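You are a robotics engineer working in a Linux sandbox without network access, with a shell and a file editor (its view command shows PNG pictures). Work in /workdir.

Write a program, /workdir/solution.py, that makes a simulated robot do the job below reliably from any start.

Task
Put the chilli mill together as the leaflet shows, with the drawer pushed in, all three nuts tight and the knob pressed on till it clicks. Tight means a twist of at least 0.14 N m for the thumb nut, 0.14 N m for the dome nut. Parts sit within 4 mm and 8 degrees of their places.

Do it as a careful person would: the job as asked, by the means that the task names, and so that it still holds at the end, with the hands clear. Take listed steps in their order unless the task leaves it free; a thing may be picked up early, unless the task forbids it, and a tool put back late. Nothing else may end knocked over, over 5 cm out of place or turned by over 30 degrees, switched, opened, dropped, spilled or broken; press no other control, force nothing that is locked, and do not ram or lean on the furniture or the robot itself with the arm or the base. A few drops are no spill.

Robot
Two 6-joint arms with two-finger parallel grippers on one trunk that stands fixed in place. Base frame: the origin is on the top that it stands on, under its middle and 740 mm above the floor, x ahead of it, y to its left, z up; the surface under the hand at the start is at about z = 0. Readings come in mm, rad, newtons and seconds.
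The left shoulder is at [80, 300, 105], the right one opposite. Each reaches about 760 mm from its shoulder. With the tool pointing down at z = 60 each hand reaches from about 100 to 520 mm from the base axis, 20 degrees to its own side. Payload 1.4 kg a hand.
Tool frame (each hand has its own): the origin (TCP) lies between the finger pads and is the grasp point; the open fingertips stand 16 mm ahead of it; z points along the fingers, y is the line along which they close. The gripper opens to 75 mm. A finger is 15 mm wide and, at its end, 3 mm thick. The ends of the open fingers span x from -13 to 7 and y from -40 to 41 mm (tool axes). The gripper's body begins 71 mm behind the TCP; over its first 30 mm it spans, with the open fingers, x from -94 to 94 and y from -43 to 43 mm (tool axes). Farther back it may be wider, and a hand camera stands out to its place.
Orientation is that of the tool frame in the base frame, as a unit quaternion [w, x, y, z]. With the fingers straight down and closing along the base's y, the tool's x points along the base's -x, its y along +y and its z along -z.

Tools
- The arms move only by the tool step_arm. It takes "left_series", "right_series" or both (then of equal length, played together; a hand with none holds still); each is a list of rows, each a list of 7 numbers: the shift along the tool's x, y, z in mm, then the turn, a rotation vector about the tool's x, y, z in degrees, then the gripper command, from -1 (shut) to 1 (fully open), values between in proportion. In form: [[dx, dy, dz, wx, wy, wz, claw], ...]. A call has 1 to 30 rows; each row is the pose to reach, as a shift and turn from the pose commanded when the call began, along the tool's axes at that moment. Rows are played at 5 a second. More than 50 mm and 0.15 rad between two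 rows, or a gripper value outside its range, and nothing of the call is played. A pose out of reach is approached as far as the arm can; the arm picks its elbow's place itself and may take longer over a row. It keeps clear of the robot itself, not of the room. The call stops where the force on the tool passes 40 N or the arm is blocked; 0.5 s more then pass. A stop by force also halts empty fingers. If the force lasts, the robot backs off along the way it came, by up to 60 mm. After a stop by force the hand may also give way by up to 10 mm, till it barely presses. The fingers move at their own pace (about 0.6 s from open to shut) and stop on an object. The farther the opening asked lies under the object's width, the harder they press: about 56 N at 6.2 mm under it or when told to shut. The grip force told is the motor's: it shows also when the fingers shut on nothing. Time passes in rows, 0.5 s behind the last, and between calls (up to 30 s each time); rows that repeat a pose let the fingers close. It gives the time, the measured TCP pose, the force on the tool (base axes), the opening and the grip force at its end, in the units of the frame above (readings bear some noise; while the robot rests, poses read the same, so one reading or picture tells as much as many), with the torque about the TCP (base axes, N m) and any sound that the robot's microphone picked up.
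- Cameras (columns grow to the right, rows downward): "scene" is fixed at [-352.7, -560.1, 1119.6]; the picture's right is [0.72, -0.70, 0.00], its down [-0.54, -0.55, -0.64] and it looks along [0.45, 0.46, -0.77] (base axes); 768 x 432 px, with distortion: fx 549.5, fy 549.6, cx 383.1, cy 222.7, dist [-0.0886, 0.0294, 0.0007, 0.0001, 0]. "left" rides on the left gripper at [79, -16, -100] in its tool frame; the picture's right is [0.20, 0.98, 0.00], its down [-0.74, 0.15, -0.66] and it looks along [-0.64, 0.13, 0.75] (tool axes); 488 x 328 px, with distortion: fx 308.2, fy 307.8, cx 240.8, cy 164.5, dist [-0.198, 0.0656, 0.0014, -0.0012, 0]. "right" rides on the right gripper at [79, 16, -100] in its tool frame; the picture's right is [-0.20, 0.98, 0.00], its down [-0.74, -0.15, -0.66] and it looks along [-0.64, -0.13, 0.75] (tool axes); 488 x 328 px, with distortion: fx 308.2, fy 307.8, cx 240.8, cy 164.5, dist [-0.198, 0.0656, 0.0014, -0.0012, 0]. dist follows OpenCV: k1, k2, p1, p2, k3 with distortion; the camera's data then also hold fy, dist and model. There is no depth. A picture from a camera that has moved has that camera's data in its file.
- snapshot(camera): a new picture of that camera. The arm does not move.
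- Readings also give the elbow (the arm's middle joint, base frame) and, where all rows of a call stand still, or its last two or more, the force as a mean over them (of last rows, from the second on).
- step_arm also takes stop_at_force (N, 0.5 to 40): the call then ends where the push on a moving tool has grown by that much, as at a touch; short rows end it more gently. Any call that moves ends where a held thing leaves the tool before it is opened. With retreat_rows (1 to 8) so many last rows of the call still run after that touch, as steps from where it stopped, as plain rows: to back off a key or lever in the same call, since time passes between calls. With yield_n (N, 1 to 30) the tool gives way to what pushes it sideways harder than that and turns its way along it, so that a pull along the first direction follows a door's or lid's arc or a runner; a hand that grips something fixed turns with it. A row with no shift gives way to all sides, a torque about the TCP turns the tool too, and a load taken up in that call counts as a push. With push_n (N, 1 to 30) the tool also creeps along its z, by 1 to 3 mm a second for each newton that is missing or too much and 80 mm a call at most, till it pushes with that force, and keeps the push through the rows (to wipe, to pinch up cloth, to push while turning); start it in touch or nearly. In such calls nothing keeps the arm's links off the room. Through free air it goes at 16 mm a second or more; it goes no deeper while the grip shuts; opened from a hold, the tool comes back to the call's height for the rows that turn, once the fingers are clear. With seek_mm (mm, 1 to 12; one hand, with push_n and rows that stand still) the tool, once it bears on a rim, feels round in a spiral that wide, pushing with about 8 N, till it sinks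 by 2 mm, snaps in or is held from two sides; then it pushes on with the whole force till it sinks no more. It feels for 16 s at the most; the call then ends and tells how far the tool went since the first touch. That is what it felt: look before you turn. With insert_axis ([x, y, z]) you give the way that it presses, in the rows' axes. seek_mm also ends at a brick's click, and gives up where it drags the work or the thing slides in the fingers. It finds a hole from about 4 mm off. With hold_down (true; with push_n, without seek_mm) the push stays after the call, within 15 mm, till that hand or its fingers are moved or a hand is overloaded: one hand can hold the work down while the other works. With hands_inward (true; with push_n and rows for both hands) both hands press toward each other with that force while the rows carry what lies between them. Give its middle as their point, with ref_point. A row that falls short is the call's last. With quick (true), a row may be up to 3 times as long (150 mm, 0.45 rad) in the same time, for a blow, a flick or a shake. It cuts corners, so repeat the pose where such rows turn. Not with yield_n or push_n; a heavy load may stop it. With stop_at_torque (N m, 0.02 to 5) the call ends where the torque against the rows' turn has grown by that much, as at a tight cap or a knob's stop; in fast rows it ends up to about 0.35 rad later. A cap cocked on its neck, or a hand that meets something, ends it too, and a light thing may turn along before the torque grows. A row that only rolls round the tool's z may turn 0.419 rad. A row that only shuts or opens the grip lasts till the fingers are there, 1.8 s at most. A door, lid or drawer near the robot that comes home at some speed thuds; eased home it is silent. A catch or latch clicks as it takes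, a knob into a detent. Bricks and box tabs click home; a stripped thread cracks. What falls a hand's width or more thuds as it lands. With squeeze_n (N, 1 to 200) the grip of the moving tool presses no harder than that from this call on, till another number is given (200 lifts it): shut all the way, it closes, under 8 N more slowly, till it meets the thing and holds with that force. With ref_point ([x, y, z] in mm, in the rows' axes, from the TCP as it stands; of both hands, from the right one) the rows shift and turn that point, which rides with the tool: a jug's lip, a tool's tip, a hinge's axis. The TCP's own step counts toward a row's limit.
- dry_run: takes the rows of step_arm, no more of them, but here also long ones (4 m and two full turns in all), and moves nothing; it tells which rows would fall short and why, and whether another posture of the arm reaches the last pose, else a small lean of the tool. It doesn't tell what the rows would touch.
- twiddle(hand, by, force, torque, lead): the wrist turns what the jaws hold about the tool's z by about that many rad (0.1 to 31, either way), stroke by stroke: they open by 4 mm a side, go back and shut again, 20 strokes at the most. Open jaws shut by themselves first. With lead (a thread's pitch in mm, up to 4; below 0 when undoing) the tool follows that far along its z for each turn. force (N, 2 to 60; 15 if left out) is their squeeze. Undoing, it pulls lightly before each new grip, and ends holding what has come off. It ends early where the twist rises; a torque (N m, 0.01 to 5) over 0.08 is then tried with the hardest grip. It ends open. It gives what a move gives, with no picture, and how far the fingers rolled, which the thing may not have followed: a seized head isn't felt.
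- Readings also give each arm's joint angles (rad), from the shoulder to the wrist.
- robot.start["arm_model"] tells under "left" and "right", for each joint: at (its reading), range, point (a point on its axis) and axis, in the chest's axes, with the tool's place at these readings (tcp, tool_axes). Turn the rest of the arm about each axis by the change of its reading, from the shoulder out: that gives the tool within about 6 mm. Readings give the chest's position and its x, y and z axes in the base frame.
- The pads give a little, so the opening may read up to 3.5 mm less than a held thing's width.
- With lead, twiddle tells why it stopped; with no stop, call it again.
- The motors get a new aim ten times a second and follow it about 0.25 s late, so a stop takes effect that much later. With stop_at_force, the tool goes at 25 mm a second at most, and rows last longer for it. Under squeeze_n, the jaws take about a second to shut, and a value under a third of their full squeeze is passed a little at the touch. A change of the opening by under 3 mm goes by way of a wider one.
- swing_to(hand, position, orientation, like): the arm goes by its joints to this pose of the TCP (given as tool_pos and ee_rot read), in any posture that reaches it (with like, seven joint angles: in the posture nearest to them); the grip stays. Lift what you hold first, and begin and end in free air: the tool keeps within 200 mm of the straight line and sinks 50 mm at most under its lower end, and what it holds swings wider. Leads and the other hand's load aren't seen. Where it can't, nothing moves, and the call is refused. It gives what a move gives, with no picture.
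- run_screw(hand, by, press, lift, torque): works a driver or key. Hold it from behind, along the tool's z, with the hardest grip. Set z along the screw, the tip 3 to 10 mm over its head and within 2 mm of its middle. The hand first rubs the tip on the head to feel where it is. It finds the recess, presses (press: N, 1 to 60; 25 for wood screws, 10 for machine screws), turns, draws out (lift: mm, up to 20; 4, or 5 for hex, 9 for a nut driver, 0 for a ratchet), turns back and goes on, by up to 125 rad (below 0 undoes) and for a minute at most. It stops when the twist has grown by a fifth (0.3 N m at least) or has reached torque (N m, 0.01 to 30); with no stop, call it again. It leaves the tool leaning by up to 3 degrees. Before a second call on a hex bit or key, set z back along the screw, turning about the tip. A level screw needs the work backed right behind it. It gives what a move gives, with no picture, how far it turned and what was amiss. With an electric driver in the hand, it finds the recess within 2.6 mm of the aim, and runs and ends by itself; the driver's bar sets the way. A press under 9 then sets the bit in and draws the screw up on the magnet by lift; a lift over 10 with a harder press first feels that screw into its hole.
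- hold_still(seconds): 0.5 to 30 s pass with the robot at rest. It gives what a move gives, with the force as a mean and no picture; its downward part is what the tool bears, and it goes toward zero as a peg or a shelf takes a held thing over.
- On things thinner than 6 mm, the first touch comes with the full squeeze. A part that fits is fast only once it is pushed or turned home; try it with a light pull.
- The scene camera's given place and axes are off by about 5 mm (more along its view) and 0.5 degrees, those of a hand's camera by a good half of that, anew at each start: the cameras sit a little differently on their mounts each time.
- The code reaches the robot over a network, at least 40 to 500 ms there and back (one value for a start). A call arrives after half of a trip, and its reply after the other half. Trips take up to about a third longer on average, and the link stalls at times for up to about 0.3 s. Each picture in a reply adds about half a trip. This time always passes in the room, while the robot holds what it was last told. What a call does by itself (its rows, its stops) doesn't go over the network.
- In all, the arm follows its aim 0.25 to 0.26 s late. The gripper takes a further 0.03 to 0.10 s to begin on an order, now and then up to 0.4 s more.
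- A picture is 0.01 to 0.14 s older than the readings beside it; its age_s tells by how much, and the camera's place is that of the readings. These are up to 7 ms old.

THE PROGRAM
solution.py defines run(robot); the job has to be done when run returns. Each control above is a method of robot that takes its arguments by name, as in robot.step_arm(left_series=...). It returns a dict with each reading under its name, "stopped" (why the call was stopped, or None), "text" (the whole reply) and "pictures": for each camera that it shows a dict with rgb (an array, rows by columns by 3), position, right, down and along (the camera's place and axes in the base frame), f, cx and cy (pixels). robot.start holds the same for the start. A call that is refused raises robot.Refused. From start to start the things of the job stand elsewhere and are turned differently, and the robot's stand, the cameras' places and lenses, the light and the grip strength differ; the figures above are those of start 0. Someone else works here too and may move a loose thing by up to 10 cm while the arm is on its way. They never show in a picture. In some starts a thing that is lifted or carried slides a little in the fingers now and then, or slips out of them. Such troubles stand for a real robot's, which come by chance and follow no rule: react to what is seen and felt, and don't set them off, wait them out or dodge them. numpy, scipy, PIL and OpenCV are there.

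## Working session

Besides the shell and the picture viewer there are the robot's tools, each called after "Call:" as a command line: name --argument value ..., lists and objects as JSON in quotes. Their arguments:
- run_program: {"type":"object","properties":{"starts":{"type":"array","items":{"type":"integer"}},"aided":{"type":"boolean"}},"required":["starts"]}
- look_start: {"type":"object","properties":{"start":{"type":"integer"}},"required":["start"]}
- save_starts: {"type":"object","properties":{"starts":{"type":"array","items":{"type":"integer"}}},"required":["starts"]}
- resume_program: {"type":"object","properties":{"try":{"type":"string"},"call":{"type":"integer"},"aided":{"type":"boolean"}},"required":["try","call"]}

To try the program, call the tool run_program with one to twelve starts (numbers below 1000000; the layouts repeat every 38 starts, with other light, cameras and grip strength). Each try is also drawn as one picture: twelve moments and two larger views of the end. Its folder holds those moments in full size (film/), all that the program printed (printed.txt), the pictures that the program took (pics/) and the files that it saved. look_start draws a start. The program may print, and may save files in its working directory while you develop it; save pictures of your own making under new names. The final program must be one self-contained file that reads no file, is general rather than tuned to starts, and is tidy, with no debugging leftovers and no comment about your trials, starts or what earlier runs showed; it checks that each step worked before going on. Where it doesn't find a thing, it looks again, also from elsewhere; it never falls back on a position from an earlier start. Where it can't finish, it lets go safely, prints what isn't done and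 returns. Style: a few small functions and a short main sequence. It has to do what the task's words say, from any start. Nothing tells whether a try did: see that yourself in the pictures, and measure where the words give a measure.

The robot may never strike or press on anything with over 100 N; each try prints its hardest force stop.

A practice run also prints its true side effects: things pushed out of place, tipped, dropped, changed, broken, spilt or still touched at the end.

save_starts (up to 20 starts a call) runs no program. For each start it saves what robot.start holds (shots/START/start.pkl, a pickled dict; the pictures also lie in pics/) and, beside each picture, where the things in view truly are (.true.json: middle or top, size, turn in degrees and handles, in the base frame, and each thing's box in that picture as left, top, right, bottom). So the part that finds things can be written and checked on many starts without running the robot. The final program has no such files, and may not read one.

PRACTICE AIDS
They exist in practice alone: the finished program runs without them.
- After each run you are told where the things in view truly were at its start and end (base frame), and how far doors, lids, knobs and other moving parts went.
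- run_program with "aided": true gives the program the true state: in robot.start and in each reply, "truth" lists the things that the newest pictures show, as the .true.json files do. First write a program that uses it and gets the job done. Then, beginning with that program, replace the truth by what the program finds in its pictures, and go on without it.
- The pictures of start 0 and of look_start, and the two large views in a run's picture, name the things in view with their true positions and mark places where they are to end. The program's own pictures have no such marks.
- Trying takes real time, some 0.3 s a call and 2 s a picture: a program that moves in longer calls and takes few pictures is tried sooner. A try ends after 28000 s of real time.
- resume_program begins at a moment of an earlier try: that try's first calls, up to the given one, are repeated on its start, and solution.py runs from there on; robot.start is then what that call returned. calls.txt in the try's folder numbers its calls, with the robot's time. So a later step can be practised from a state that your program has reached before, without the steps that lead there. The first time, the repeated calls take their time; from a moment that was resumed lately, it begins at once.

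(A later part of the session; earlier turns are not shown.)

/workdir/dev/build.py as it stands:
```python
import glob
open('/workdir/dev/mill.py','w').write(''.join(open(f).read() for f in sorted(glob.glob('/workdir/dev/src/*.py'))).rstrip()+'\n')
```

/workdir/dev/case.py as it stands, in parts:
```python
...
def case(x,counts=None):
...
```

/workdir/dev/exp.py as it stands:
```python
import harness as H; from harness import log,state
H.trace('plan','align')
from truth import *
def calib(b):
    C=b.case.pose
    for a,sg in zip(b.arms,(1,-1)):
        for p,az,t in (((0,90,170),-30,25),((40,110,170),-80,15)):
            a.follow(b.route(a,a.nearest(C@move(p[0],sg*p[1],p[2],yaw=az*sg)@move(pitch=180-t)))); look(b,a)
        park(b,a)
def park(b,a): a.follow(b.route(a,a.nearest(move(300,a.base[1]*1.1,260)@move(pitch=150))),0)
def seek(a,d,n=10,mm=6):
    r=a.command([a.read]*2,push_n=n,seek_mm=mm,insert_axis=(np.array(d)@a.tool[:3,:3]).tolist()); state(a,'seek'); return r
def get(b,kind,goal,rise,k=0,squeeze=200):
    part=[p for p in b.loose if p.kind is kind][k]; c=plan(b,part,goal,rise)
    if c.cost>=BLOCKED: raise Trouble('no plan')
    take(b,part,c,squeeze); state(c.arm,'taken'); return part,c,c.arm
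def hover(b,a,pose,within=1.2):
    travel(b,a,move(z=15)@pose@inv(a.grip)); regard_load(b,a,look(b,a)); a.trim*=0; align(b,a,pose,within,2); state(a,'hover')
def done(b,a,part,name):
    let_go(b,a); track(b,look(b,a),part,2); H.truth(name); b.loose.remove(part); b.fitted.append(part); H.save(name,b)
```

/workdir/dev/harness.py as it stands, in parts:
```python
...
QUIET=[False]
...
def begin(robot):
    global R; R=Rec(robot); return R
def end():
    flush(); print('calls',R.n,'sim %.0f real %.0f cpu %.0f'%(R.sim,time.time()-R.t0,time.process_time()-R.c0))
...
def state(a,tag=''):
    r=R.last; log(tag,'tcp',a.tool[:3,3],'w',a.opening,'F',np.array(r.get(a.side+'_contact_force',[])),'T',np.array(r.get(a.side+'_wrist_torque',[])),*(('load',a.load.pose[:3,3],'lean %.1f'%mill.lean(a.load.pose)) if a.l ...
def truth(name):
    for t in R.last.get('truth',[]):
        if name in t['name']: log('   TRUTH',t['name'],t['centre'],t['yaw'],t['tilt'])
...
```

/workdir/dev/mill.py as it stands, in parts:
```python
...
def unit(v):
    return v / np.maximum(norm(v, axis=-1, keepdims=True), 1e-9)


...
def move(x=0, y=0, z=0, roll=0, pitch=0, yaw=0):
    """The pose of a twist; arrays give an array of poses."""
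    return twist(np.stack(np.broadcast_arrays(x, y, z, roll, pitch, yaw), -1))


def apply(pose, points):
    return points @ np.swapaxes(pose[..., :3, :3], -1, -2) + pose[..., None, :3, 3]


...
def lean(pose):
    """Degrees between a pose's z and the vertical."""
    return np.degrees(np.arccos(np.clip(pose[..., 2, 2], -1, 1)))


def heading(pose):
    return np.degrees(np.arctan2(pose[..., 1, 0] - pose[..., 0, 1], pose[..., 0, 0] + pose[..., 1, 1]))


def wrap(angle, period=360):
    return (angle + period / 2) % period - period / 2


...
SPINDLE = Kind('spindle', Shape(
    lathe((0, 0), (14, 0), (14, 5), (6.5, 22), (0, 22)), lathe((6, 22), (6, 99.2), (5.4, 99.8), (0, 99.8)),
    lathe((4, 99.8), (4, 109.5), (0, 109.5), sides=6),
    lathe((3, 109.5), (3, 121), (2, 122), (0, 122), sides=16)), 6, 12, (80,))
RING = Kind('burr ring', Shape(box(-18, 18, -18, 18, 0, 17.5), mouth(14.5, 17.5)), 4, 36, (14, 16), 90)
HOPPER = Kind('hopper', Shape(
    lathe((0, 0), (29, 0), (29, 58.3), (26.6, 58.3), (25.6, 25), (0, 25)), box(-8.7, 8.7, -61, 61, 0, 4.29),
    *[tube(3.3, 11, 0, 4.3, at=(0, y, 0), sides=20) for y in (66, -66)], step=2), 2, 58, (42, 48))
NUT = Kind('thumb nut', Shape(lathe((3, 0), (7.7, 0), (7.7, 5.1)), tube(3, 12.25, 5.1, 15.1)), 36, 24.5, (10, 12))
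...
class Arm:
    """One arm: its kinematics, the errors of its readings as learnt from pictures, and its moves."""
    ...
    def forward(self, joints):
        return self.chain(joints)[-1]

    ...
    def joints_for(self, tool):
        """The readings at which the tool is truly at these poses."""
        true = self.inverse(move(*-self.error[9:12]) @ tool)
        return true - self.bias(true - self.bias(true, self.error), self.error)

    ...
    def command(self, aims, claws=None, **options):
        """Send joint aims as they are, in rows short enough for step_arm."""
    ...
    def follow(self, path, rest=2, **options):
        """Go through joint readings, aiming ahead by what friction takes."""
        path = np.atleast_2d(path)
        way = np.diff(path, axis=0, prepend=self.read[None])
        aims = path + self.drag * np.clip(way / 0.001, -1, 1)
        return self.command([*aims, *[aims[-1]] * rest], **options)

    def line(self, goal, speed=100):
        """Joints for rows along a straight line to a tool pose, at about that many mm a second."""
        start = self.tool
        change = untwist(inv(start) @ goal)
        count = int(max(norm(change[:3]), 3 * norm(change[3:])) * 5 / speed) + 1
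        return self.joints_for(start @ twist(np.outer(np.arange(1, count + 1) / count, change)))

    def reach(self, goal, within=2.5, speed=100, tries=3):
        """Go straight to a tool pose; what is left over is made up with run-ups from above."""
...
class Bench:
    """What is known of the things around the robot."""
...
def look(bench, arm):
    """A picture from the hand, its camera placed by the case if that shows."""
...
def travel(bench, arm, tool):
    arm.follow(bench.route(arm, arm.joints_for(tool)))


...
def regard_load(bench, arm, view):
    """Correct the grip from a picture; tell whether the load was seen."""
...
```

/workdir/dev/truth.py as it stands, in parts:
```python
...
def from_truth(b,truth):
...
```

View /tmp/b.png

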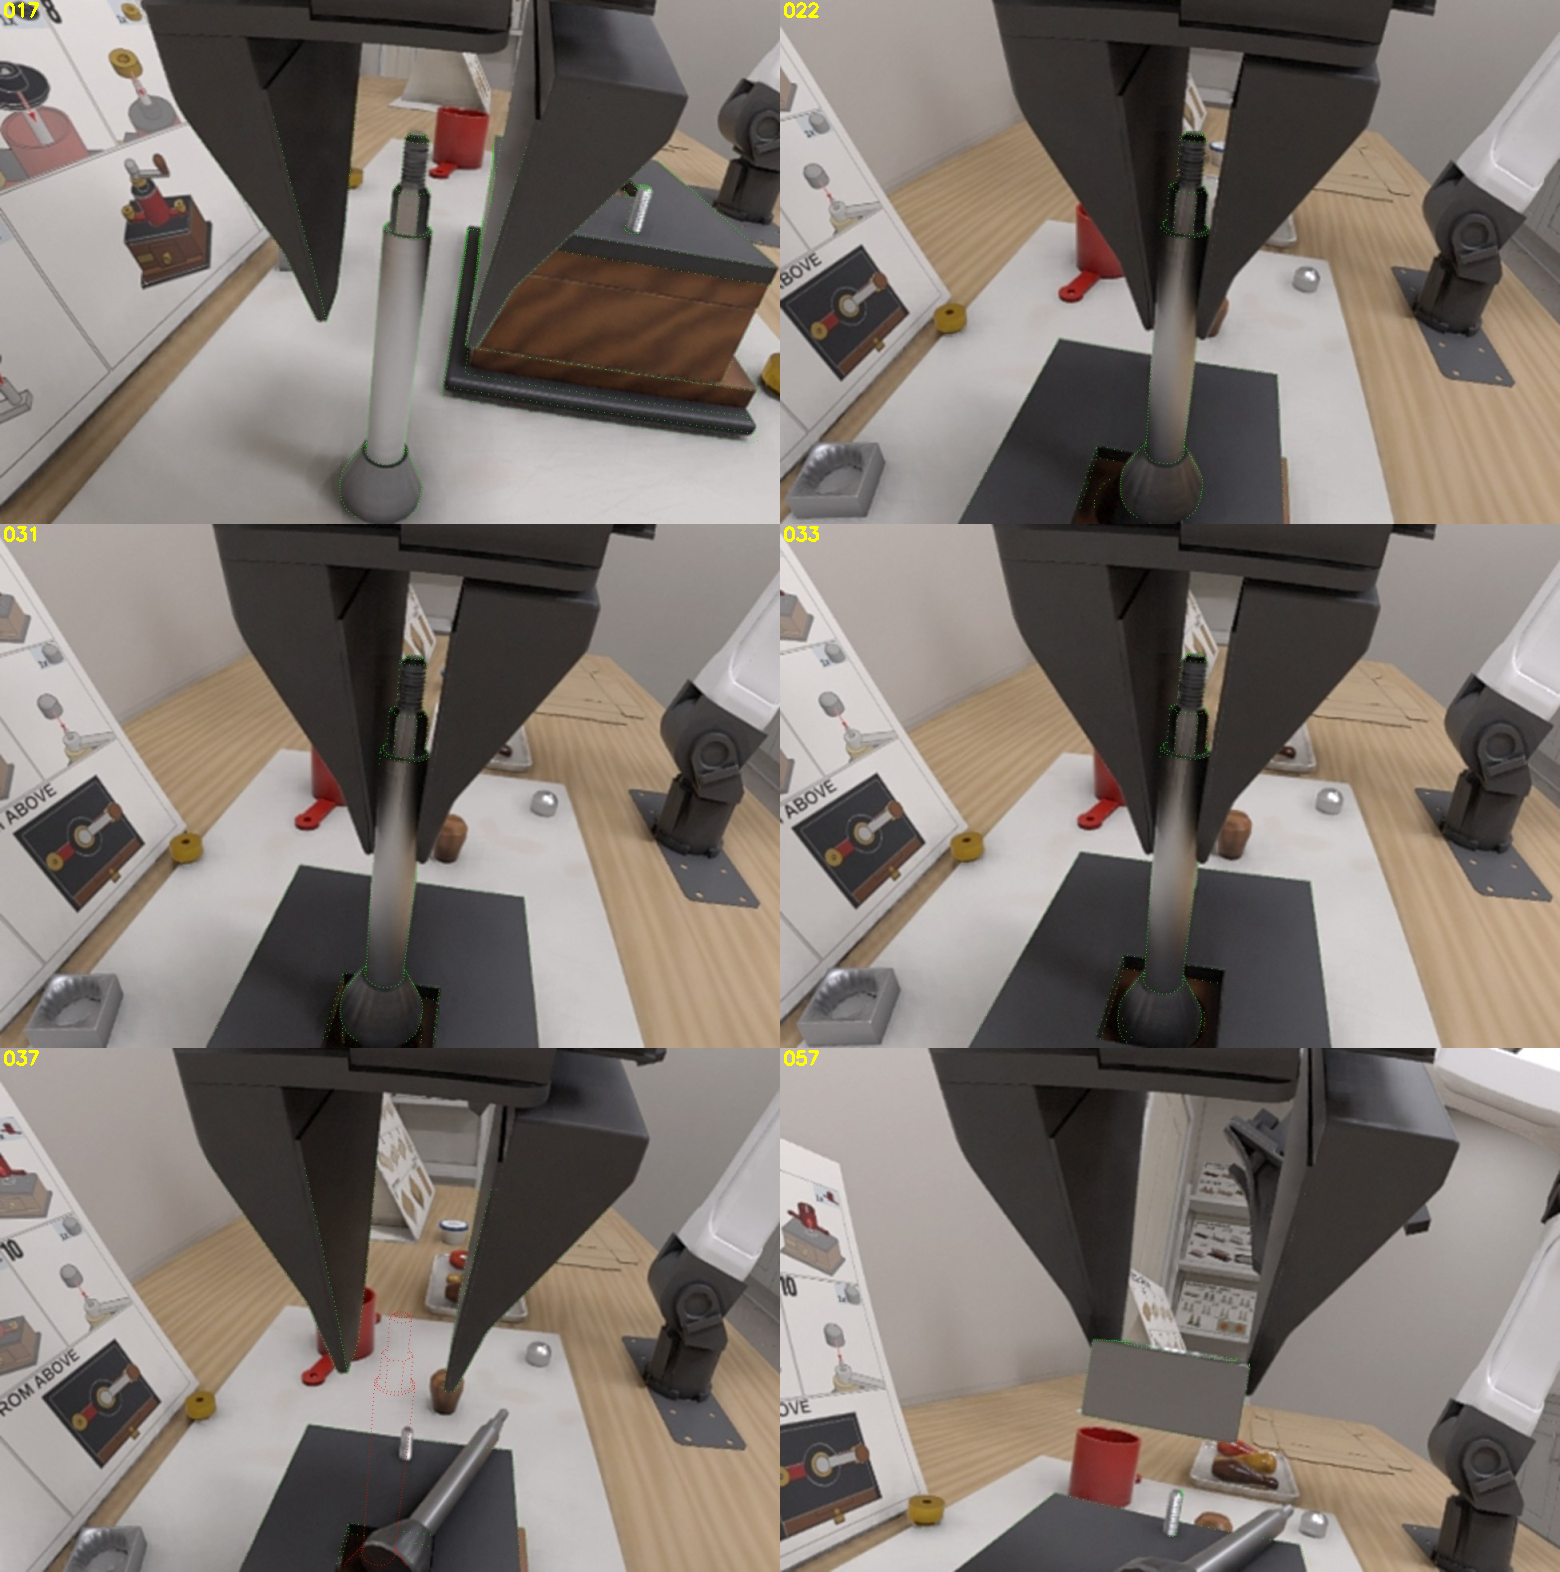

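View /tmp/a.png

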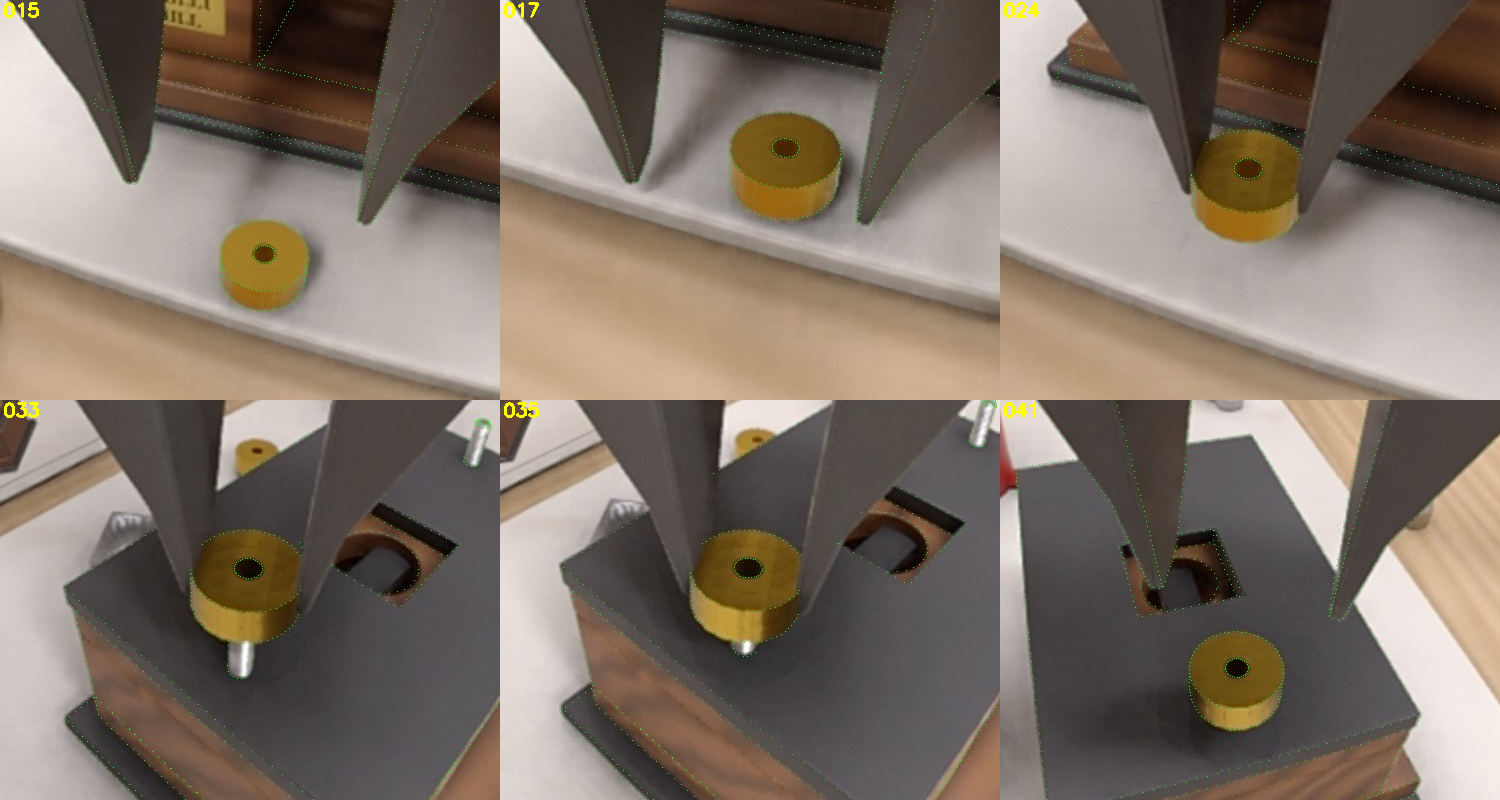

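```bash
cd /workdir; sed -i 's/6, 12, (80,))/6, 12, (54, 64))/' dev/src/20_shapes.py; python dev/build.py; cat > solution.py <<'E'
import os; os.environ['OPENBLAS_NUM_THREADS']='1'
import sys; sys.path.insert(0,'/workdir/dev')
from exp import *
import mill; mill.Arm.command=H._cmd
JOBS={2:('s',1),6:('s',2),7:('s',3),8:('r',1),9:('r',2),11:('r',3),19:('h',1),29:('h',2),32:('h',3),3:('n',1),4:('n',2),20:('n',3)}
def run(robot):
    b=Bench(H.begin(robot)); from_truth(b,robot.start['truth'])
    try: calib(b); trials(b,b.case.pose,*JOBS[H.START])
    finally: H.end()
def jac(a,q,pt):
    P=apply(a.forward(q+1e-5*np.r_[np.zeros((1,6)),np.eye(6)]),pt[None])[:,0]; return (P[1:]-P[0]).T/1e-5
def trials(b,C,what,var):
    kind,seat,entry={'s':(SPINDLE,(0,0,62),72.3),'r':(RING,(0,0,72.3),79.5),'h':(HOPPER,(0,0,79.5),98),'n':(NUT,(0,66,84),98)}[what]
    part,c,a=get(b,kind,C@move(*seat),entry-seat[2]+15); E=c.goal@move(z=entry-seat[2]); rng=np.random.default_rng(H.START)
    travel(b,a,move(z=15)@E@inv(a.grip)); regard_load(b,a,look(b,a)); H.QUIET[0]=True; f=open('res.txt','w',buffering=1)
    def off(): return np.r_[(part.pose-E)[:3,3],wrap(heading(part.pose)-heading(E)),lean(part.pose)]
    def see(): regard_load(b,a,look(b,a)); return off()
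    for t in range(10):
        a.follow(a.line(move(z=10)@E@inv(a.grip),60),0)
        a.reach(move(*rng.normal(0,.6,2),3.5)@E@inv(a.grip),2,tries=2); o0=see()
        low=move(z=-5-o0[2])@a.tool; a.follow(a.line(low,20)); r1=off(); o1=see(); msg='hover %s peck %s (read %.1f)'%(o0,o1,r1[2])
        if o1[2]>-3:
            G=move(z=-5)@E@inv(a.grip); q=a.joints_for(G); k=np.arange(29); J=jac(a,q,a.grip[:3,3]); rad=unit((G[:3,3]-a.base)*(1,1,0)); tan=np.cross((0,0,1),rad)
            R=1+5*k/28; ph=k*np.pi/3; down=np.sign(q-a.read)*(0,1,1,0,0,0)
            if var==2: a.follow(a.joints_for(move(R*np.cos(ph),R*np.sin(ph))@G),0)
            else:
                d=np.c_[R*np.cos(ph),R*np.sin(ph)] if var==1 else (np.outer(3.5*np.sin(ph),tan)+np.outer(np.linspace(-3,4,29),rad))[:,:2]
                dq=np.zeros((29,6)); dq[:,3:5]=np.linalg.solve(J[:2,3:5],d.T).T
                if var==3:
                    a.follow(a.line(move(z=3)@E@move(*-2.5*(rad@E[:3,:3]))@inv(a.grip),40),0); dq[:,1]=-(dq@J[2])/J[2,1]
                way=np.clip(np.diff(dq,axis=0,prepend=dq[:1])/.001,-1,1); way[:,1]=1; way[:,2]=down[2]*.5
                if var==3: way[:,3]=-1
                a.command(q+dq+way*a.drag)
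            r2=off(); msg+=' wiggle %s (read %.1f)'%(see(),r2[2])
        print(msg,file=f); H.truth(kind.name.split()[-1])
        if t==9:
            a.follow(a.line(move(z=-8)@c.goal@inv(a.grip),20)); print('deep',see(),file=f); H.truth(kind.name.split()[-1]); state(a)
    done(b,a,part,kind.name.split()[-1])
E
```

```text
(no output)
```

Call:
run_program --starts '[2,6,7,8,9,11,19,29,32,3,4,20]' --aided true

```text
start 2: the program ran to its end; ended at 172 s after 105 calls; force stops 0; side effects: none; picture: runs/011_start2/film.png
truly, at the start (base frame, mm): mill drawer middle [251.0, 361.0, 31.0], turned 146.0 degrees; burr spindle middle [395.0, 155.0, 71.0], turned -90.0 degrees; burr ring middle [476.0, -4.0, 19.0], turned -162.0 degrees; mill hopper middle [402.0, -289.0, 39.0], turned -103.0 degrees; hopper lid middle [433.0, 277.0, 21.0], turned -7.0 degrees; spacer ring middle [170.0, 251.0, 14.0], turned -100.0 degrees; mill crank middle [294.0, -123.0, 23.0], turned 18.0 degrees; thumb nut middle [203.0, 56.0, 18.0], turned -167.0 degrees; thumb nut middle [491.0, -154.0, 18.0], turned 8.0 degrees; dome nut middle [208.0, -303.0, 20.0], turned -158.0 degrees; crank knob middle [297.0, -207.0, 28.0], turned 51.0 degrees; brown drumette middle [270.0, -438.0, 18.0], turned -176.0 degrees; yellow drumette middle [270.0, -499.0, 19.0], turned -2.0 degrees; oblong dish middle [270.0, -500.0, 6.0], turned 180.0 degrees; mill case middle [310.0, 10.0, 59.0], turned -90.0 degrees; white prep board middle [335.0, 10.0, 5.0], turned -90.0 degrees
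truly, at the end (base frame, mm): mill drawer middle [251.0, 361.0, 31.0], turned 146.0 degrees; burr spindle middle [314.0, 10.0, 137.0], turned -93.0 degrees; burr ring middle [476.0, -4.0, 19.0], turned -162.0 degrees; mill hopper middle [402.0, -289.0, 39.0], turned -103.0 degrees; hopper lid middle [433.0, 277.0, 21.0], turned -7.0 degrees; spacer ring middle [170.0, 251.0, 13.0], turned -101.0 degrees; mill crank middle [294.0, -123.0, 23.0], turned 18.0 degrees; thumb nut middle [203.0, 56.0, 18.0], turned -167.0 degrees; thumb nut middle [491.0, -154.0, 18.0], turned 8.0 degrees; dome nut middle [208.0, -303.0, 20.0], turned -158.0 degrees; crank knob middle [297.0, -207.0, 28.0], turned 51.0 degrees; mill case middle [310.0, 10.0, 59.0], turned -90.0 degrees; white prep board middle [335.0, 10.0, 5.0], turned -90.0 degrees; brown drumette middle [270.0, -438.0, 18.0], turned -176.0 degrees; oblong dish middle [270.0, -500.0, 6.0], turned 180.0 degrees; leaflet middle [615.0, 10.0, 133.0], turned -90.0 degrees
calls 105 sim 172 real 473 cpu 11

start 6: the program ran to its end; ended at 185 s after 101 calls; force stops 0; side effects: none; picture: runs/011_start6/film.png
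truly, at the start (base frame, mm): mill drawer middle [224.0, 374.0, 31.0], turned -101.0 degrees; burr spindle middle [395.0, 205.0, 71.0], turned -90.0 degrees; burr ring middle [211.0, -72.0, 19.0], turned -168.0 degrees; mill hopper middle [342.0, -140.0, 39.0], turned 178.0 degrees; hopper lid middle [458.0, 162.0, 21.0], turned -96.0 degrees; spacer ring middle [302.0, 274.0, 16.0], turned 115.0 degrees; mill crank middle [246.0, -301.0, 23.0], turned 45.0 degrees; thumb nut middle [146.0, 47.0, 8.0], turned 13.0 degrees; thumb nut middle [480.0, -130.0, 18.0], turned 100.0 degrees; dome nut middle [268.0, -214.0, 20.0], turned -111.0 degrees; crank knob middle [152.0, -82.0, 18.0], turned -84.0 degrees; yellow drumette middle [270.0, -449.0, 19.0], turned -2.0 degrees; oblong dish middle [270.0, -450.0, 6.0], turned 180.0 degrees; mill case middle [310.0, 60.0, 59.0], turned -90.0 degrees; white prep board middle [335.0, 60.0, 5.0], turned -90.0 degrees; red drumette middle [270.0, -512.0, 18.0], turned 176.0 degrees
truly, at the end (base frame, mm): mill drawer middle [224.0, 374.0, 31.0], turned -101.0 degrees; burr spindle middle [266.0, 38.0, 96.0], turned 107.0 degrees; burr ring middle [211.0, -72.0, 19.0], turned -167.0 degrees; mill hopper middle [342.0, -140.0, 39.0], turned 178.0 degrees; hopper lid middle [458.0, 162.0, 21.0], turned -96.0 degrees; spacer ring middle [302.0, 274.0, 16.0], turned 115.0 degrees; mill crank middle [246.0, -301.0, 23.0], turned 45.0 degrees; thumb nut middle [146.0, 47.0, 8.0], turned 13.0 degrees; thumb nut middle [480.0, -130.0, 18.0], turned 100.0 degrees; dome nut middle [268.0, -214.0, 20.0], turned -111.0 degrees; crank knob middle [152.0, -82.0, 18.0], turned -84.0 degrees; mill case middle [310.0, 60.0, 59.0],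 turned -90.0 degrees; white prep board middle [335.0, 60.0, 5.0], turned -90.0 degrees; brown drumette middle [270.0, -388.0, 18.0], turned -176.0 degrees; yellow drumette middle [270.0, -449.0, 19.0], turned -2.0 degrees; oblong dish middle [270.0, -450.0, 6.0], turned 180.0 degrees
calls 101 sim 185 real 459 cpu 12

start 7: the program ran to its end; ended at 124 s after 93 calls; force stops 0; side effects: none; picture: runs/011_start7/film.png
truly, at the start (base frame, mm): mill drawer middle [188.0, 354.0, 31.0], turned -141.0 degrees; burr spindle middle [395.0, 155.0, 71.0], turned -90.0 degrees; burr ring middle [164.0, -52.0, 16.0], turned -122.0 degrees; mill hopper middle [400.0, -282.0, 39.0], turned 30.0 degrees; hopper lid middle [182.0, 161.0, 21.0], turned 162.0 degrees; spacer ring middle [144.0, 22.0, 6.0], turned -82.0 degrees; mill crank middle [144.0, -168.0, 19.0], turned 165.0 degrees; thumb nut middle [214.0, -304.0, 18.0], turned 11.0 degrees; thumb nut middle [124.0, -242.0, 8.0], turned -88.0 degrees; dome nut middle [422.0, -178.0, 20.0], turned 5.0 degrees; crank knob middle [482.0, -131.0, 28.0], turned -141.0 degrees; brown drumette middle [270.0, -438.0, 18.0], turned -176.0 degrees; yellow drumette middle [270.0, -499.0, 19.0], turned -2.0 degrees; oblong dish middle [270.0, -500.0, 6.0], turned 180.0 degrees; mill case middle [310.0, 10.0, 59.0], turned -90.0 degrees; white prep board middle [335.0, 10.0, 5.0], turned -90.0 degrees
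truly, at the end (base frame, mm): mill drawer middle [188.0, 354.0, 31.0], turned -141.0 degrees; burr spindle middle [307.0, 53.0, 96.0], turned 2.0 degrees; burr ring middle [163.0, -52.0, 16.0], turned -122.0 degrees; mill hopper middle [400.0, -282.0, 39.0], turned 30.0 degrees; hopper lid middle [182.0, 161.0, 21.0], turned 162.0 degrees; spacer ring middle [144.0, 22.0, 6.0], turned -82.0 degrees; mill crank middle [144.0, -168.0, 19.0], turned 165.0 degrees; thumb nut middle [214.0, -304.0, 18.0], turned 11.0 degrees; thumb nut middle [124.0, -242.0, 8.0], turned -88.0 degrees; dome nut middle [422.0, -178.0, 20.0], turned 5.0 degrees; crank knob middle [482.0, -131.0, 28.0], turned -141.0 degrees; mill case middle [310.0, 10.0, 59.0], turned -90.0 degrees; white prep board middle [335.0, 10.0, 5.0], turned -90.0 degrees; brown drumette middle [270.0, -438.0, 18.0], turned -176.0 degrees; yellow drumette middle [270.0, -499.0, 19.0], turned -2.0 degrees; leaflet middle [615.0, 10.0, 133.0], turned -90.0 degrees
calls 93 sim 124 real 315 cpu 9

start 8: the program ran to its end; ended at 111 s after 83 calls; force stops 0; side effects: none; picture: runs/011_start8/film.png
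truly, at the start (base frame, mm): mill drawer middle [277.0, 405.0, 29.0], turned -69.0 degrees; burr spindle middle [395.0, 155.0, 71.0], turned -90.0 degrees; burr ring middle [290.0, -151.0, 19.0], turned 107.0 degrees; mill hopper middle [357.0, -278.0, 39.0], turned 171.0 degrees; hopper lid middle [462.0, 181.0, 21.0], turned -112.0 degrees; spacer ring middle [430.0, 66.0, 16.0], turned 12.0 degrees; mill crank middle [137.0, 127.0, 19.0], turned 163.0 degrees; thumb nut middle [181.0, 7.0, 18.0], turned 87.0 degrees; thumb nut middle [145.0, -119.0, 8.0], turned -154.0 degrees; dome nut middle [177.0, -286.0, 20.0], turned 175.0 degrees; crank knob middle [236.0, -367.0, 28.0], turned 46.0 degrees; brown drumette middle [270.0, -438.0, 18.0], turned -176.0 degrees; oblong dish middle [270.0, -500.0, 6.0], turned 180.0 degrees; mill case middle [310.0, 10.0, 59.0], turned -90.0 degrees; white prep board middle [335.0, 10.0, 5.0], turned -90.0 degrees; leaflet middle [615.0, 10.0, 133.0], turned -90.0 degrees
truly, at the end (base frame, mm): mill drawer middle [277.0, 405.0, 29.0], turned -69.0 degrees; burr spindle middle [395.0, 155.0, 71.0], turned -90.0 degrees; burr ring middle [352.0, -154.0, 19.0], turned 101.0 degrees; mill hopper middle [357.0, -278.0, 39.0], turned 171.0 degrees; hopper lid middle [462.0, 181.0, 21.0], turned -112.0 degrees; spacer ring middle [430.0, 66.0, 16.0], turned 12.0 degrees; mill crank middle [137.0, 127.0, 19.0], turned 163.0 degrees; thumb nut middle [181.0, 7.0, 18.0], turned 87.0 degrees; thumb nut middle [145.0, -119.0, 8.0], turned -154.0 degrees; dome nut middle [177.0, -286.0, 20.0], turned 175.0 degrees; mill case middle [310.0, 10.0, 59.0], turned -90.0 degrees; white prep board middle [335.0, 10.0, 5.0], turned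 -90.0 degrees; leaflet middle [615.0, 10.0, 133.0], turned -90.0 degrees
calls 83 sim 111 real 167 cpu 8

start 9: the program ran to its end; ended at 429 s after 154 calls; force stops 0; side effects: none; picture: runs/011_start9/film.png
truly, at the start (base frame, mm): mill drawer middle [396.0, 268.0, 31.0], turned 5.0 degrees; burr spindle middle [395.0, 155.0, 71.0], turned -90.0 degrees; burr ring middle [159.0, 241.0, 15.0], turned 129.0 degrees; mill hopper middle [433.0, -300.0, 39.0], turned -2.0 degrees; hopper lid middle [454.0, -19.0, 21.0], turned -153.0 degrees; spacer ring middle [323.0, 246.0, 16.0], turned -171.0 degrees; mill crank middle [331.0, -171.0, 23.0], turned -101.0 degrees; thumb nut middle [159.0, -194.0, 8.0], turned -110.0 degrees; thumb nut middle [217.0, -313.0, 18.0], turned 108.0 degrees; dome nut middle [130.0, -45.0, 10.0], turned 29.0 degrees; crank knob middle [430.0, -149.0, 28.0], turned -64.0 degrees; oblong dish middle [270.0, -500.0, 6.0], turned 180.0 degrees; mill case middle [310.0, 10.0, 59.0], turned -90.0 degrees; white prep board middle [335.0, 10.0, 5.0], turned -90.0 degrees; red drumette middle [270.0, -562.0, 18.0], turned 176.0 degrees; leaflet middle [611.0, -4.0, 133.0], turned -90.0 degrees
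truly, at the end (base frame, mm): mill drawer middle [396.0, 268.0, 31.0], turned 5.0 degrees; burr spindle middle [395.0, 155.0, 71.0], turned -90.0 degrees; burr ring middle [159.0, 241.0, 15.0], turned 129.0 degrees; mill hopper middle [433.0, -300.0, 39.0], turned -2.0 degrees; hopper lid middle [454.0, -19.0, 21.0], turned -153.0 degrees; spacer ring middle [323.0, 246.0, 16.0], turned -171.0 degrees; mill crank middle [331.0, -171.0, 23.0], turned -101.0 degrees; thumb nut middle [159.0, -194.0, 8.0], turned -110.0 degrees; thumb nut middle [217.0, -313.0, 18.0], turned 108.0 degrees; dome nut middle [130.0, -45.0, 10.0], turned 29.0 degrees; crank knob middle [430.0, -149.0, 28.0], turned -64.0 degrees; brown drumette middle [270.0, -438.0, 18.0], turned -176.0 degrees; yellow drumette middle [270.0, -499.0, 19.0], turned -2.0 degrees; oblong dish middle [270.0, -500.0, 6.0], turned 180.0 degrees; mill case middle [310.0, 10.0, 59.0], turned -90.0 degrees; white prep board middle [335.0, 10.0, 5.0], turned -90.0 degrees
calls 154 sim 429 real 487 cpu 7

start 11: the program ran to its end; ended at 199 s after 110 calls; force stops 0; side effects: none; picture: runs/011_start11/film.png
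truly, at the start (base frame, mm): mill drawer middle [290.0, 188.0, 31.0], turned 162.0 degrees; burr spindle middle [395.0, 155.0, 71.0], turned -90.0 degrees; burr ring middle [149.0, 147.0, 9.0], turned -19.0 degrees; mill hopper middle [431.0, -209.0, 39.0], turned -102.0 degrees; hopper lid middle [421.0, 250.0, 21.0], turned 50.0 degrees; spacer ring middle [109.0, 65.0, 6.0], turned 60.0 degrees; mill crank middle [218.0, -193.0, 23.0], turned -145.0 degrees; thumb nut middle [165.0, -297.0, 11.0], turned -176.0 degrees; thumb nut middle [205.0, -81.0, 18.0], turned 89.0 degrees; dome nut middle [490.0, -43.0, 20.0], turned 109.0 degrees; crank knob middle [123.0, -219.0, 18.0], turned -76.0 degrees; brown drumette middle [270.0, -438.0, 18.0], turned -176.0 degrees; oblong dish middle [270.0, -500.0, 6.0], turned 180.0 degrees; mill case middle [310.0, 10.0, 59.0], turned -90.0 degrees; white prep board middle [335.0, 10.0, 5.0], turned -90.0 degrees; leaflet middle [618.0, -7.0, 133.0], turned -90.0 degrees
truly, at the end (base frame, mm): mill drawer middle [290.0, 188.0, 31.0], turned 162.0 degrees; burr spindle middle [395.0, 155.0, 71.0], turned -90.0 degrees; burr ring middle [309.0, 12.0, 99.0], turned -1.0 degrees; mill hopper middle [431.0, -209.0, 39.0], turned -102.0 degrees; hopper lid middle [421.0, 250.0, 21.0], turned 50.0 degrees; spacer ring middle [109.0, 65.0, 6.0], turned 60.0 degrees; mill crank middle [218.0, -193.0, 23.0], turned -145.0 degrees; thumb nut middle [165.0, -297.0, 11.0], turned -179.0 degrees; thumb nut middle [205.0, -81.0, 18.0], turned 89.0 degrees; dome nut middle [490.0, -43.0, 20.0], turned 109.0 degrees; crank knob middle [123.0, -219.0, 18.0], turned -76.0 degrees; mill case middle [310.0, 10.0, 59.0], turned -90.0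 degrees; white prep board middle [335.0, 10.0, 5.0], turned -90.0 degrees; brown drumette middle [270.0, -438.0, 18.0], turned -176.0 degrees; yellow drumette middle [270.0, -499.0, 19.0], turned -2.0 degrees; oblong dish middle [270.0, -500.0, 6.0], turned 180.0 degrees
calls 110 sim 198 real 471 cpu 11

start 19: the program ran to its end; ended at 137 s after 91 calls; force stops 0; side effects: none; picture: runs/011_start19/film.png
truly, at the start (base frame, mm): mill drawer middle [257.0, 358.0, 31.0], turned -178.0 degrees; burr spindle middle [395.0, 155.0, 71.0], turned -90.0 degrees; burr ring middle [195.0, 115.0, 19.0], turned 38.0 degrees; mill hopper middle [420.0, -253.0, 39.0], turned -65.0 degrees; hopper lid middle [302.0, 171.0, 21.0], turned 92.0 degrees; spacer ring middle [463.0, 93.0, 16.0], turned 173.0 degrees; mill crank middle [300.0, -224.0, 23.0], turned -126.0 degrees; thumb nut middle [374.0, -119.0, 18.0], turned -158.0 degrees; thumb nut middle [479.0, -104.0, 18.0], turned 135.0 degrees; dome nut middle [163.0, -188.0, 10.0], turned 162.0 degrees; crank knob middle [240.0, -310.0, 28.0], turned 22.0 degrees; yellow drumette middle [270.0, -499.0, 19.0], turned -2.0 degrees; oblong dish middle [270.0, -500.0, 6.0], turned 180.0 degrees; mill case middle [310.0, 10.0, 59.0], turned -90.0 degrees; white prep board middle [335.0, 10.0, 5.0], turned -90.0 degrees; red drumette middle [270.0, -562.0, 18.0], turned 176.0 degrees
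truly, at the end (base frame, mm): mill drawer middle [257.0, 358.0, 31.0], turned -178.0 degrees; burr spindle middle [395.0, 155.0, 71.0], turned -90.0 degrees; burr ring middle [195.0, 115.0, 19.0], turned 38.0 degrees; mill hopper middle [331.0, 11.0, 130.0], turned -87.0 degrees; hopper lid middle [302.0, 171.0, 21.0], turned 92.0 degrees; spacer ring middle [463.0, 93.0, 16.0], turned 173.0 degrees; mill crank middle [300.0, -224.0, 23.0], turned -126.0 degrees; thumb nut middle [374.0, -119.0, 18.0], turned -158.0 degrees; thumb nut middle [479.0, -104.0, 18.0], turned 136.0 degrees; dome nut middle [163.0, -188.0, 10.0], turned 162.0 degrees; crank knob middle [240.0, -310.0, 28.0], turned 22.0 degrees; mill case middle [310.0, 10.0, 59.0], turned -90.0 degrees; white prep board middle [335.0, 10.0, 5.0], turned -90.0 degrees; leaflet middle [615.0, 10.0, 133.0], turned -90.0 degrees
calls 91 sim 137 real 351 cpu 12

start 29: the program ran to its end; ended at 129 s after 87 calls; force stops 0; side effects: none; picture: runs/011_start29/film.png
truly, at the start (base frame, mm): mill drawer middle [265.0, 323.0, 31.0], turned 71.0 degrees; burr spindle middle [395.0, 155.0, 71.0], turned -90.0 degrees; burr ring middle [442.0, 235.0, 19.0], turned -116.0 degrees; mill hopper middle [448.0, -168.0, 39.0], turned 93.0 degrees; hopper lid middle [144.0, 208.0, 11.0], turned 178.0 degrees; spacer ring middle [325.0, 139.0, 16.0], turned -161.0 degrees; mill crank middle [158.0, -1.0, 20.0], turned -129.0 degrees; thumb nut middle [336.0, 198.0, 18.0], turned -77.0 degrees; thumb nut middle [165.0, -194.0, 10.0], turned 13.0 degrees; dome nut middle [271.0, -216.0, 20.0], turned -14.0 degrees; crank knob middle [233.0, -135.0, 28.0], turned 19.0 degrees;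 oblong dish middle [270.0, -500.0, 6.0], turned 180.0 degrees; mill case middle [310.0, 10.0, 59.0], turned -90.0 degrees; white prep board middle [335.0, 10.0, 5.0], turned -90.0 degrees; red drumette middle [270.0, -562.0, 18.0], turned 176.0 degrees; leaflet middle [615.0, 10.0, 133.0], turned -90.0 degrees
truly, at the end (base frame, mm): mill drawer middle [265.0, 323.0, 31.0], turned 71.0 degrees; burr spindle middle [395.0, 155.0, 71.0], turned -90.0 degrees; burr ring middle [442.0, 235.0, 19.0], turned -116.0 degrees; mill hopper middle [315.0, 9.0, 119.0], turned 90.0 degrees; hopper lid middle [144.0, 208.0, 11.0], turned 178.0 degrees; spacer ring middle [325.0, 139.0, 16.0], turned -162.0 degrees; mill crank middle [158.0, -1.0, 20.0], turned -129.0 degrees; thumb nut middle [336.0, 198.0, 18.0], turned -77.0 degrees; thumb nut middle [165.0, -194.0, 10.0], turned 14.0 degrees; crank knob middle [233.0, -135.0, 28.0], turned 19.0 degrees; mill case middle [310.0, 10.0, 59.0], turned -90.0 degrees; white prep board middle [335.0, 10.0, 5.0], turned -90.0 degrees; leaflet middle [615.0, 10.0, 133.0], turned -90.0 degrees
calls 87 sim 129 real 349 cpu 12

start 32: the program ran to its end; ended at 105 s after 85 calls; force stops 1, the hardest at 40 N; side effects: none; picture: runs/011_start32/film.png
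truly, at the start (base frame, mm): mill drawer middle [195.0, 344.0, 31.0], turned -134.0 degrees; burr spindle middle [395.0, 155.0, 71.0], turned -90.0 degrees; burr ring middle [477.0, 7.0, 19.0], turned -23.0 degrees; mill hopper middle [436.0, -246.0, 39.0], turned 79.0 degrees; hopper lid middle [184.0, 160.0, 21.0], turned 156.0 degrees; spacer ring middle [320.0, 381.0, 16.0], turned 107.0 degrees; mill crank middle [141.0, -182.0, 19.0], turned -13.0 degrees; thumb nut middle [348.0, -361.0, 18.0], turned -157.0 degrees; thumb nut middle [179.0, -35.0, 18.0], turned 91.0 degrees; dome nut middle [297.0, -251.0, 20.0], turned -30.0 degrees; crank knob middle [163.0, -102.0, 18.0], turned 111.0 degrees; oblong dish middle [270.0, -500.0, 6.0], turned 180.0 degrees; mill case middle [310.0, 10.0, 59.0], turned -90.0 degrees; white prep board middle [335.0, 10.0, 5.0], turned -90.0 degrees; red drumette middle [270.0, -562.0, 18.0], turned 176.0 degrees; leaflet middle [613.0, 24.0, 133.0], turned -90.0 degrees
truly, at the end (base frame, mm): mill drawer middle [195.0, 344.0, 31.0], turned -134.0 degrees; burr spindle middle [395.0, 155.0, 71.0], turned -90.0 degrees; burr ring middle [477.0, 7.0, 19.0], turned -23.0 degrees; mill hopper middle [447.0, -176.0, 39.0], turned 80.0 degrees; hopper lid middle [184.0, 160.0, 21.0], turned 156.0 degrees; spacer ring middle [320.0, 381.0, 16.0], turned 107.0 degrees; mill crank middle [141.0, -182.0, 19.0], turned -13.0 degrees; thumb nut middle [348.0, -361.0, 18.0], turned -157.0 degrees; thumb nut middle [179.0, -35.0, 18.0], turned 91.0 degrees; dome nut middle [297.0, -251.0, 20.0], turned -30.0 degrees; crank knob middle [163.0, -102.0, 18.0], turned 111.0 degrees; mill case middle [310.0, 10.0, 59.0], turned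 -90.0 degrees; white prep board middle [335.0, 10.0, 5.0], turned -90.0 degrees; brown drumette middle [270.0, -438.0, 18.0], turned -176.0 degrees; yellow drumette middle [270.0, -499.0, 19.0], turned -2.0 degrees; oblong dish middle [270.0, -500.0, 6.0], turned 180.0 degrees
calls 85 sim 105 real 183 cpu 9

start 3: the program ran to its end; ended at 106 s after 84 calls; force stops 0; side effects: none; picture: runs/011_start3/film.png
truly, at the start (base frame, mm): mill drawer middle [356.0, 293.0, 31.0], turned -19.0 degrees; burr spindle middle [395.0, 155.0, 71.0], turned -90.0 degrees; burr ring middle [426.0, 21.0, 19.0], turned 124.0 degrees; mill hopper middle [413.0, -183.0, 39.0], turned -13.0 degrees; hopper lid middle [136.0, 112.0, 11.0], turned 91.0 degrees; spacer ring middle [445.0, 148.0, 16.0], turned 170.0 degrees; mill crank middle [240.0, -268.0, 23.0], turned -57.0 degrees; thumb nut middle [188.0, 11.0, 18.0], turned 27.0 degrees; thumb nut middle [438.0, -76.0, 18.0], turned 5.0 degrees; dome nut middle [142.0, -85.0, 10.0], turned 4.0 degrees; crank knob middle [402.0, -328.0, 28.0], turned -103.0 degrees; yellow drumette middle [270.0, -499.0, 19.0], turned -2.0 degrees; oblong dish middle [270.0, -500.0, 6.0], turned 180.0 degrees; mill case middle [310.0, 10.0, 59.0], turned -90.0 degrees; white prep board middle [335.0, 10.0, 5.0], turned -90.0 degrees; red drumette middle [270.0, -562.0, 18.0], turned 176.0 degrees
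truly, at the end (base frame, mm): mill drawer middle [356.0, 293.0, 31.0], turned -19.0 degrees; burr spindle middle [395.0, 155.0, 71.0], turned -90.0 degrees; burr ring middle [426.0, 21.0, 19.0], turned 124.0 degrees; mill hopper middle [413.0, -183.0, 39.0], turned -13.0 degrees; hopper lid middle [136.0, 112.0, 11.0], turned 91.0 degrees; spacer ring middle [445.0, 148.0, 16.0], turned 170.0 degrees; mill crank middle [240.0, -268.0, 23.0], turned -57.0 degrees; thumb nut middle [314.0, 76.0, 109.0], turned -45.0 degrees; thumb nut middle [438.0, -76.0, 18.0], turned 5.0 degrees; dome nut middle [142.0, -85.0, 10.0], turned 4.0 degrees; crank knob middle [402.0, -328.0, 28.0], turned -103.0 degrees; mill case middle [310.0, 10.0, 59.0], turned -90.0 degrees; white prep board middle [335.0, 10.0, 5.0], turned -90.0 degrees; brown drumette middle [270.0, -438.0, 18.0], turned -176.0 degrees; yellow drumette middle [270.0, -499.0, 19.0], turned -2.0 degrees; oblong dish middle [270.0, -500.0, 6.0], turned 180.0 degrees
calls 84 sim 106 real 256 cpu 9

start 4: the program ran to its end; ended at 121 s after 83 calls; force stops 0; side effects: none; picture: runs/011_start4/film.png
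truly, at the start (base frame, mm): mill drawer middle [210.0, 434.0, 31.0], turned 62.0 degrees; burr spindle middle [395.0, 255.0, 71.0], turned -90.0 degrees; burr ring middle [125.0, 119.0, 9.0], turned 165.0 degrees; mill hopper middle [415.0, -95.0, 39.0], turned -56.0 degrees; hopper lid middle [450.0, 184.0, 21.0], turned -116.0 degrees; spacer ring middle [128.0, 227.0, 6.0], turned 56.0 degrees; mill crank middle [137.0, -180.0, 13.0], turned 114.0 degrees; thumb nut middle [269.0, -40.0, 18.0], turned 104.0 degrees; thumb nut middle [195.0, 94.0, 18.0], turned -23.0 degrees; dome nut middle [125.0, -10.0, 10.0], turned -137.0 degrees; crank knob middle [209.0, -214.0, 28.0], turned -61.0 degrees; brown drumette middle [270.0, -338.0, 18.0], turned -176.0 degrees; mill case middle [310.0, 110.0, 59.0], turned -90.0 degrees; oblong dish middle [270.0, -400.0, 6.0], turned 180.0 degrees; white prep board middle [335.0, 110.0, 5.0], turned -90.0 degrees; red drumette middle [270.0, -462.0, 18.0], turned 176.0 degrees
truly, at the end (base frame, mm): burr spindle middle [395.0, 255.0, 71.0], turned -90.0 degrees; burr ring middle [125.0, 119.0, 9.0], turned 165.0 degrees; mill hopper middle [415.0, -95.0, 39.0], turned -56.0 degrees; hopper lid middle [450.0, 184.0, 21.0], turned -116.0 degrees; spacer ring middle [128.0, 227.0, 6.0], turned 56.0 degrees; mill crank middle [137.0, -180.0, 13.0], turned 114.0 degrees; thumb nut middle [315.0, 176.0, 109.0], turned -87.0 degrees; thumb nut middle [195.0, 94.0, 18.0], turned -23.0 degrees; dome nut middle [125.0, -10.0, 10.0], turned -137.0 degrees; crank knob middle [209.0, -214.0, 28.0], turned -61.0 degrees; mill case middle [310.0, 110.0, 59.0], turned -90.0 degrees; white prep board middle [335.0, 110.0, 5.0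], turned -90.0 degrees; brown drumette middle [270.0, -338.0, 18.0], turned -176.0 degrees; yellow drumette middle [270.0, -399.0, 19.0], turned -2.0 degrees; oblong dish middle [270.0, -400.0, 6.0], turned 180.0 degrees; red drumette middle [270.0, -462.0, 18.0], turned 176.0 degrees
calls 83 sim 121 real 265 cpu 9

start 20: the program ran to its end; ended at 165 s after 96 calls; force stops 2, the hardest at 40 N; side effects: none; picture: runs/011_start20/film.png
truly, at the start (base frame, mm): mill drawer middle [229.0, 354.0, 31.0], turned 27.0 degrees; burr spindle middle [395.0, 205.0, 71.0], turned -90.0 degrees; burr ring middle [152.0, 242.0, 14.0], turned 117.0 degrees; mill hopper middle [423.0, -270.0, 39.0], turned -28.0 degrees; hopper lid middle [457.0, 89.0, 21.0], turned -89.0 degrees; spacer ring middle [459.0, 190.0, 16.0], turned 57.0 degrees; mill crank middle [153.0, -4.0, 19.0], turned 47.0 degrees; thumb nut middle [214.0, -238.0, 18.0], turned -70.0 degrees; thumb nut middle [191.0, 70.0, 18.0], turned 65.0 degrees; dome nut middle [432.0, -103.0, 20.0], turned -59.0 degrees; crank knob middle [248.0, -310.0, 28.0], turned 51.0 degrees; brown drumette middle [270.0, -388.0, 18.0], turned -176.0 degrees; yellow drumette middle [270.0, -449.0, 19.0], turned -2.0 degrees; oblong dish middle [270.0, -450.0, 6.0], turned 180.0 degrees; mill case middle [310.0, 60.0, 59.0], turned -90.0 degrees; white prep board middle [335.0, 60.0, 5.0], turned -90.0 degrees
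truly, at the end (base frame, mm): mill drawer middle [229.0, 354.0, 31.0], turned 27.0 degrees; burr spindle middle [395.0, 205.0, 71.0], turned -90.0 degrees; burr ring middle [151.0, 242.0, 14.0], turned 117.0 degrees; mill hopper middle [423.0, -270.0, 39.0], turned -28.0 degrees; hopper lid middle [457.0, 89.0, 21.0], turned -89.0 degrees; spacer ring middle [459.0, 190.0, 16.0], turned 57.0 degrees; mill crank middle [153.0, -4.0, 19.0], turned 47.0 degrees; thumb nut middle [315.0, 126.0, 109.0], turned -84.0 degrees; thumb nut middle [191.0, 70.0, 18.0], turned 65.0 degrees; dome nut middle [432.0, -103.0, 20.0], turned -59.0 degrees; crank knob middle [248.0, -310.0, 28.0], turned 51.0 degrees; mill case middle [310.0, 60.0, 59.0], turned -90.0 degrees; white prep board middle [335.0, 60.0, 5.0], turned -90.0 degrees; leaflet middle [619.0, -37.0, 133.0], turned -91.0 degrees
calls 96 sim 164 real 371 cpu 9
```

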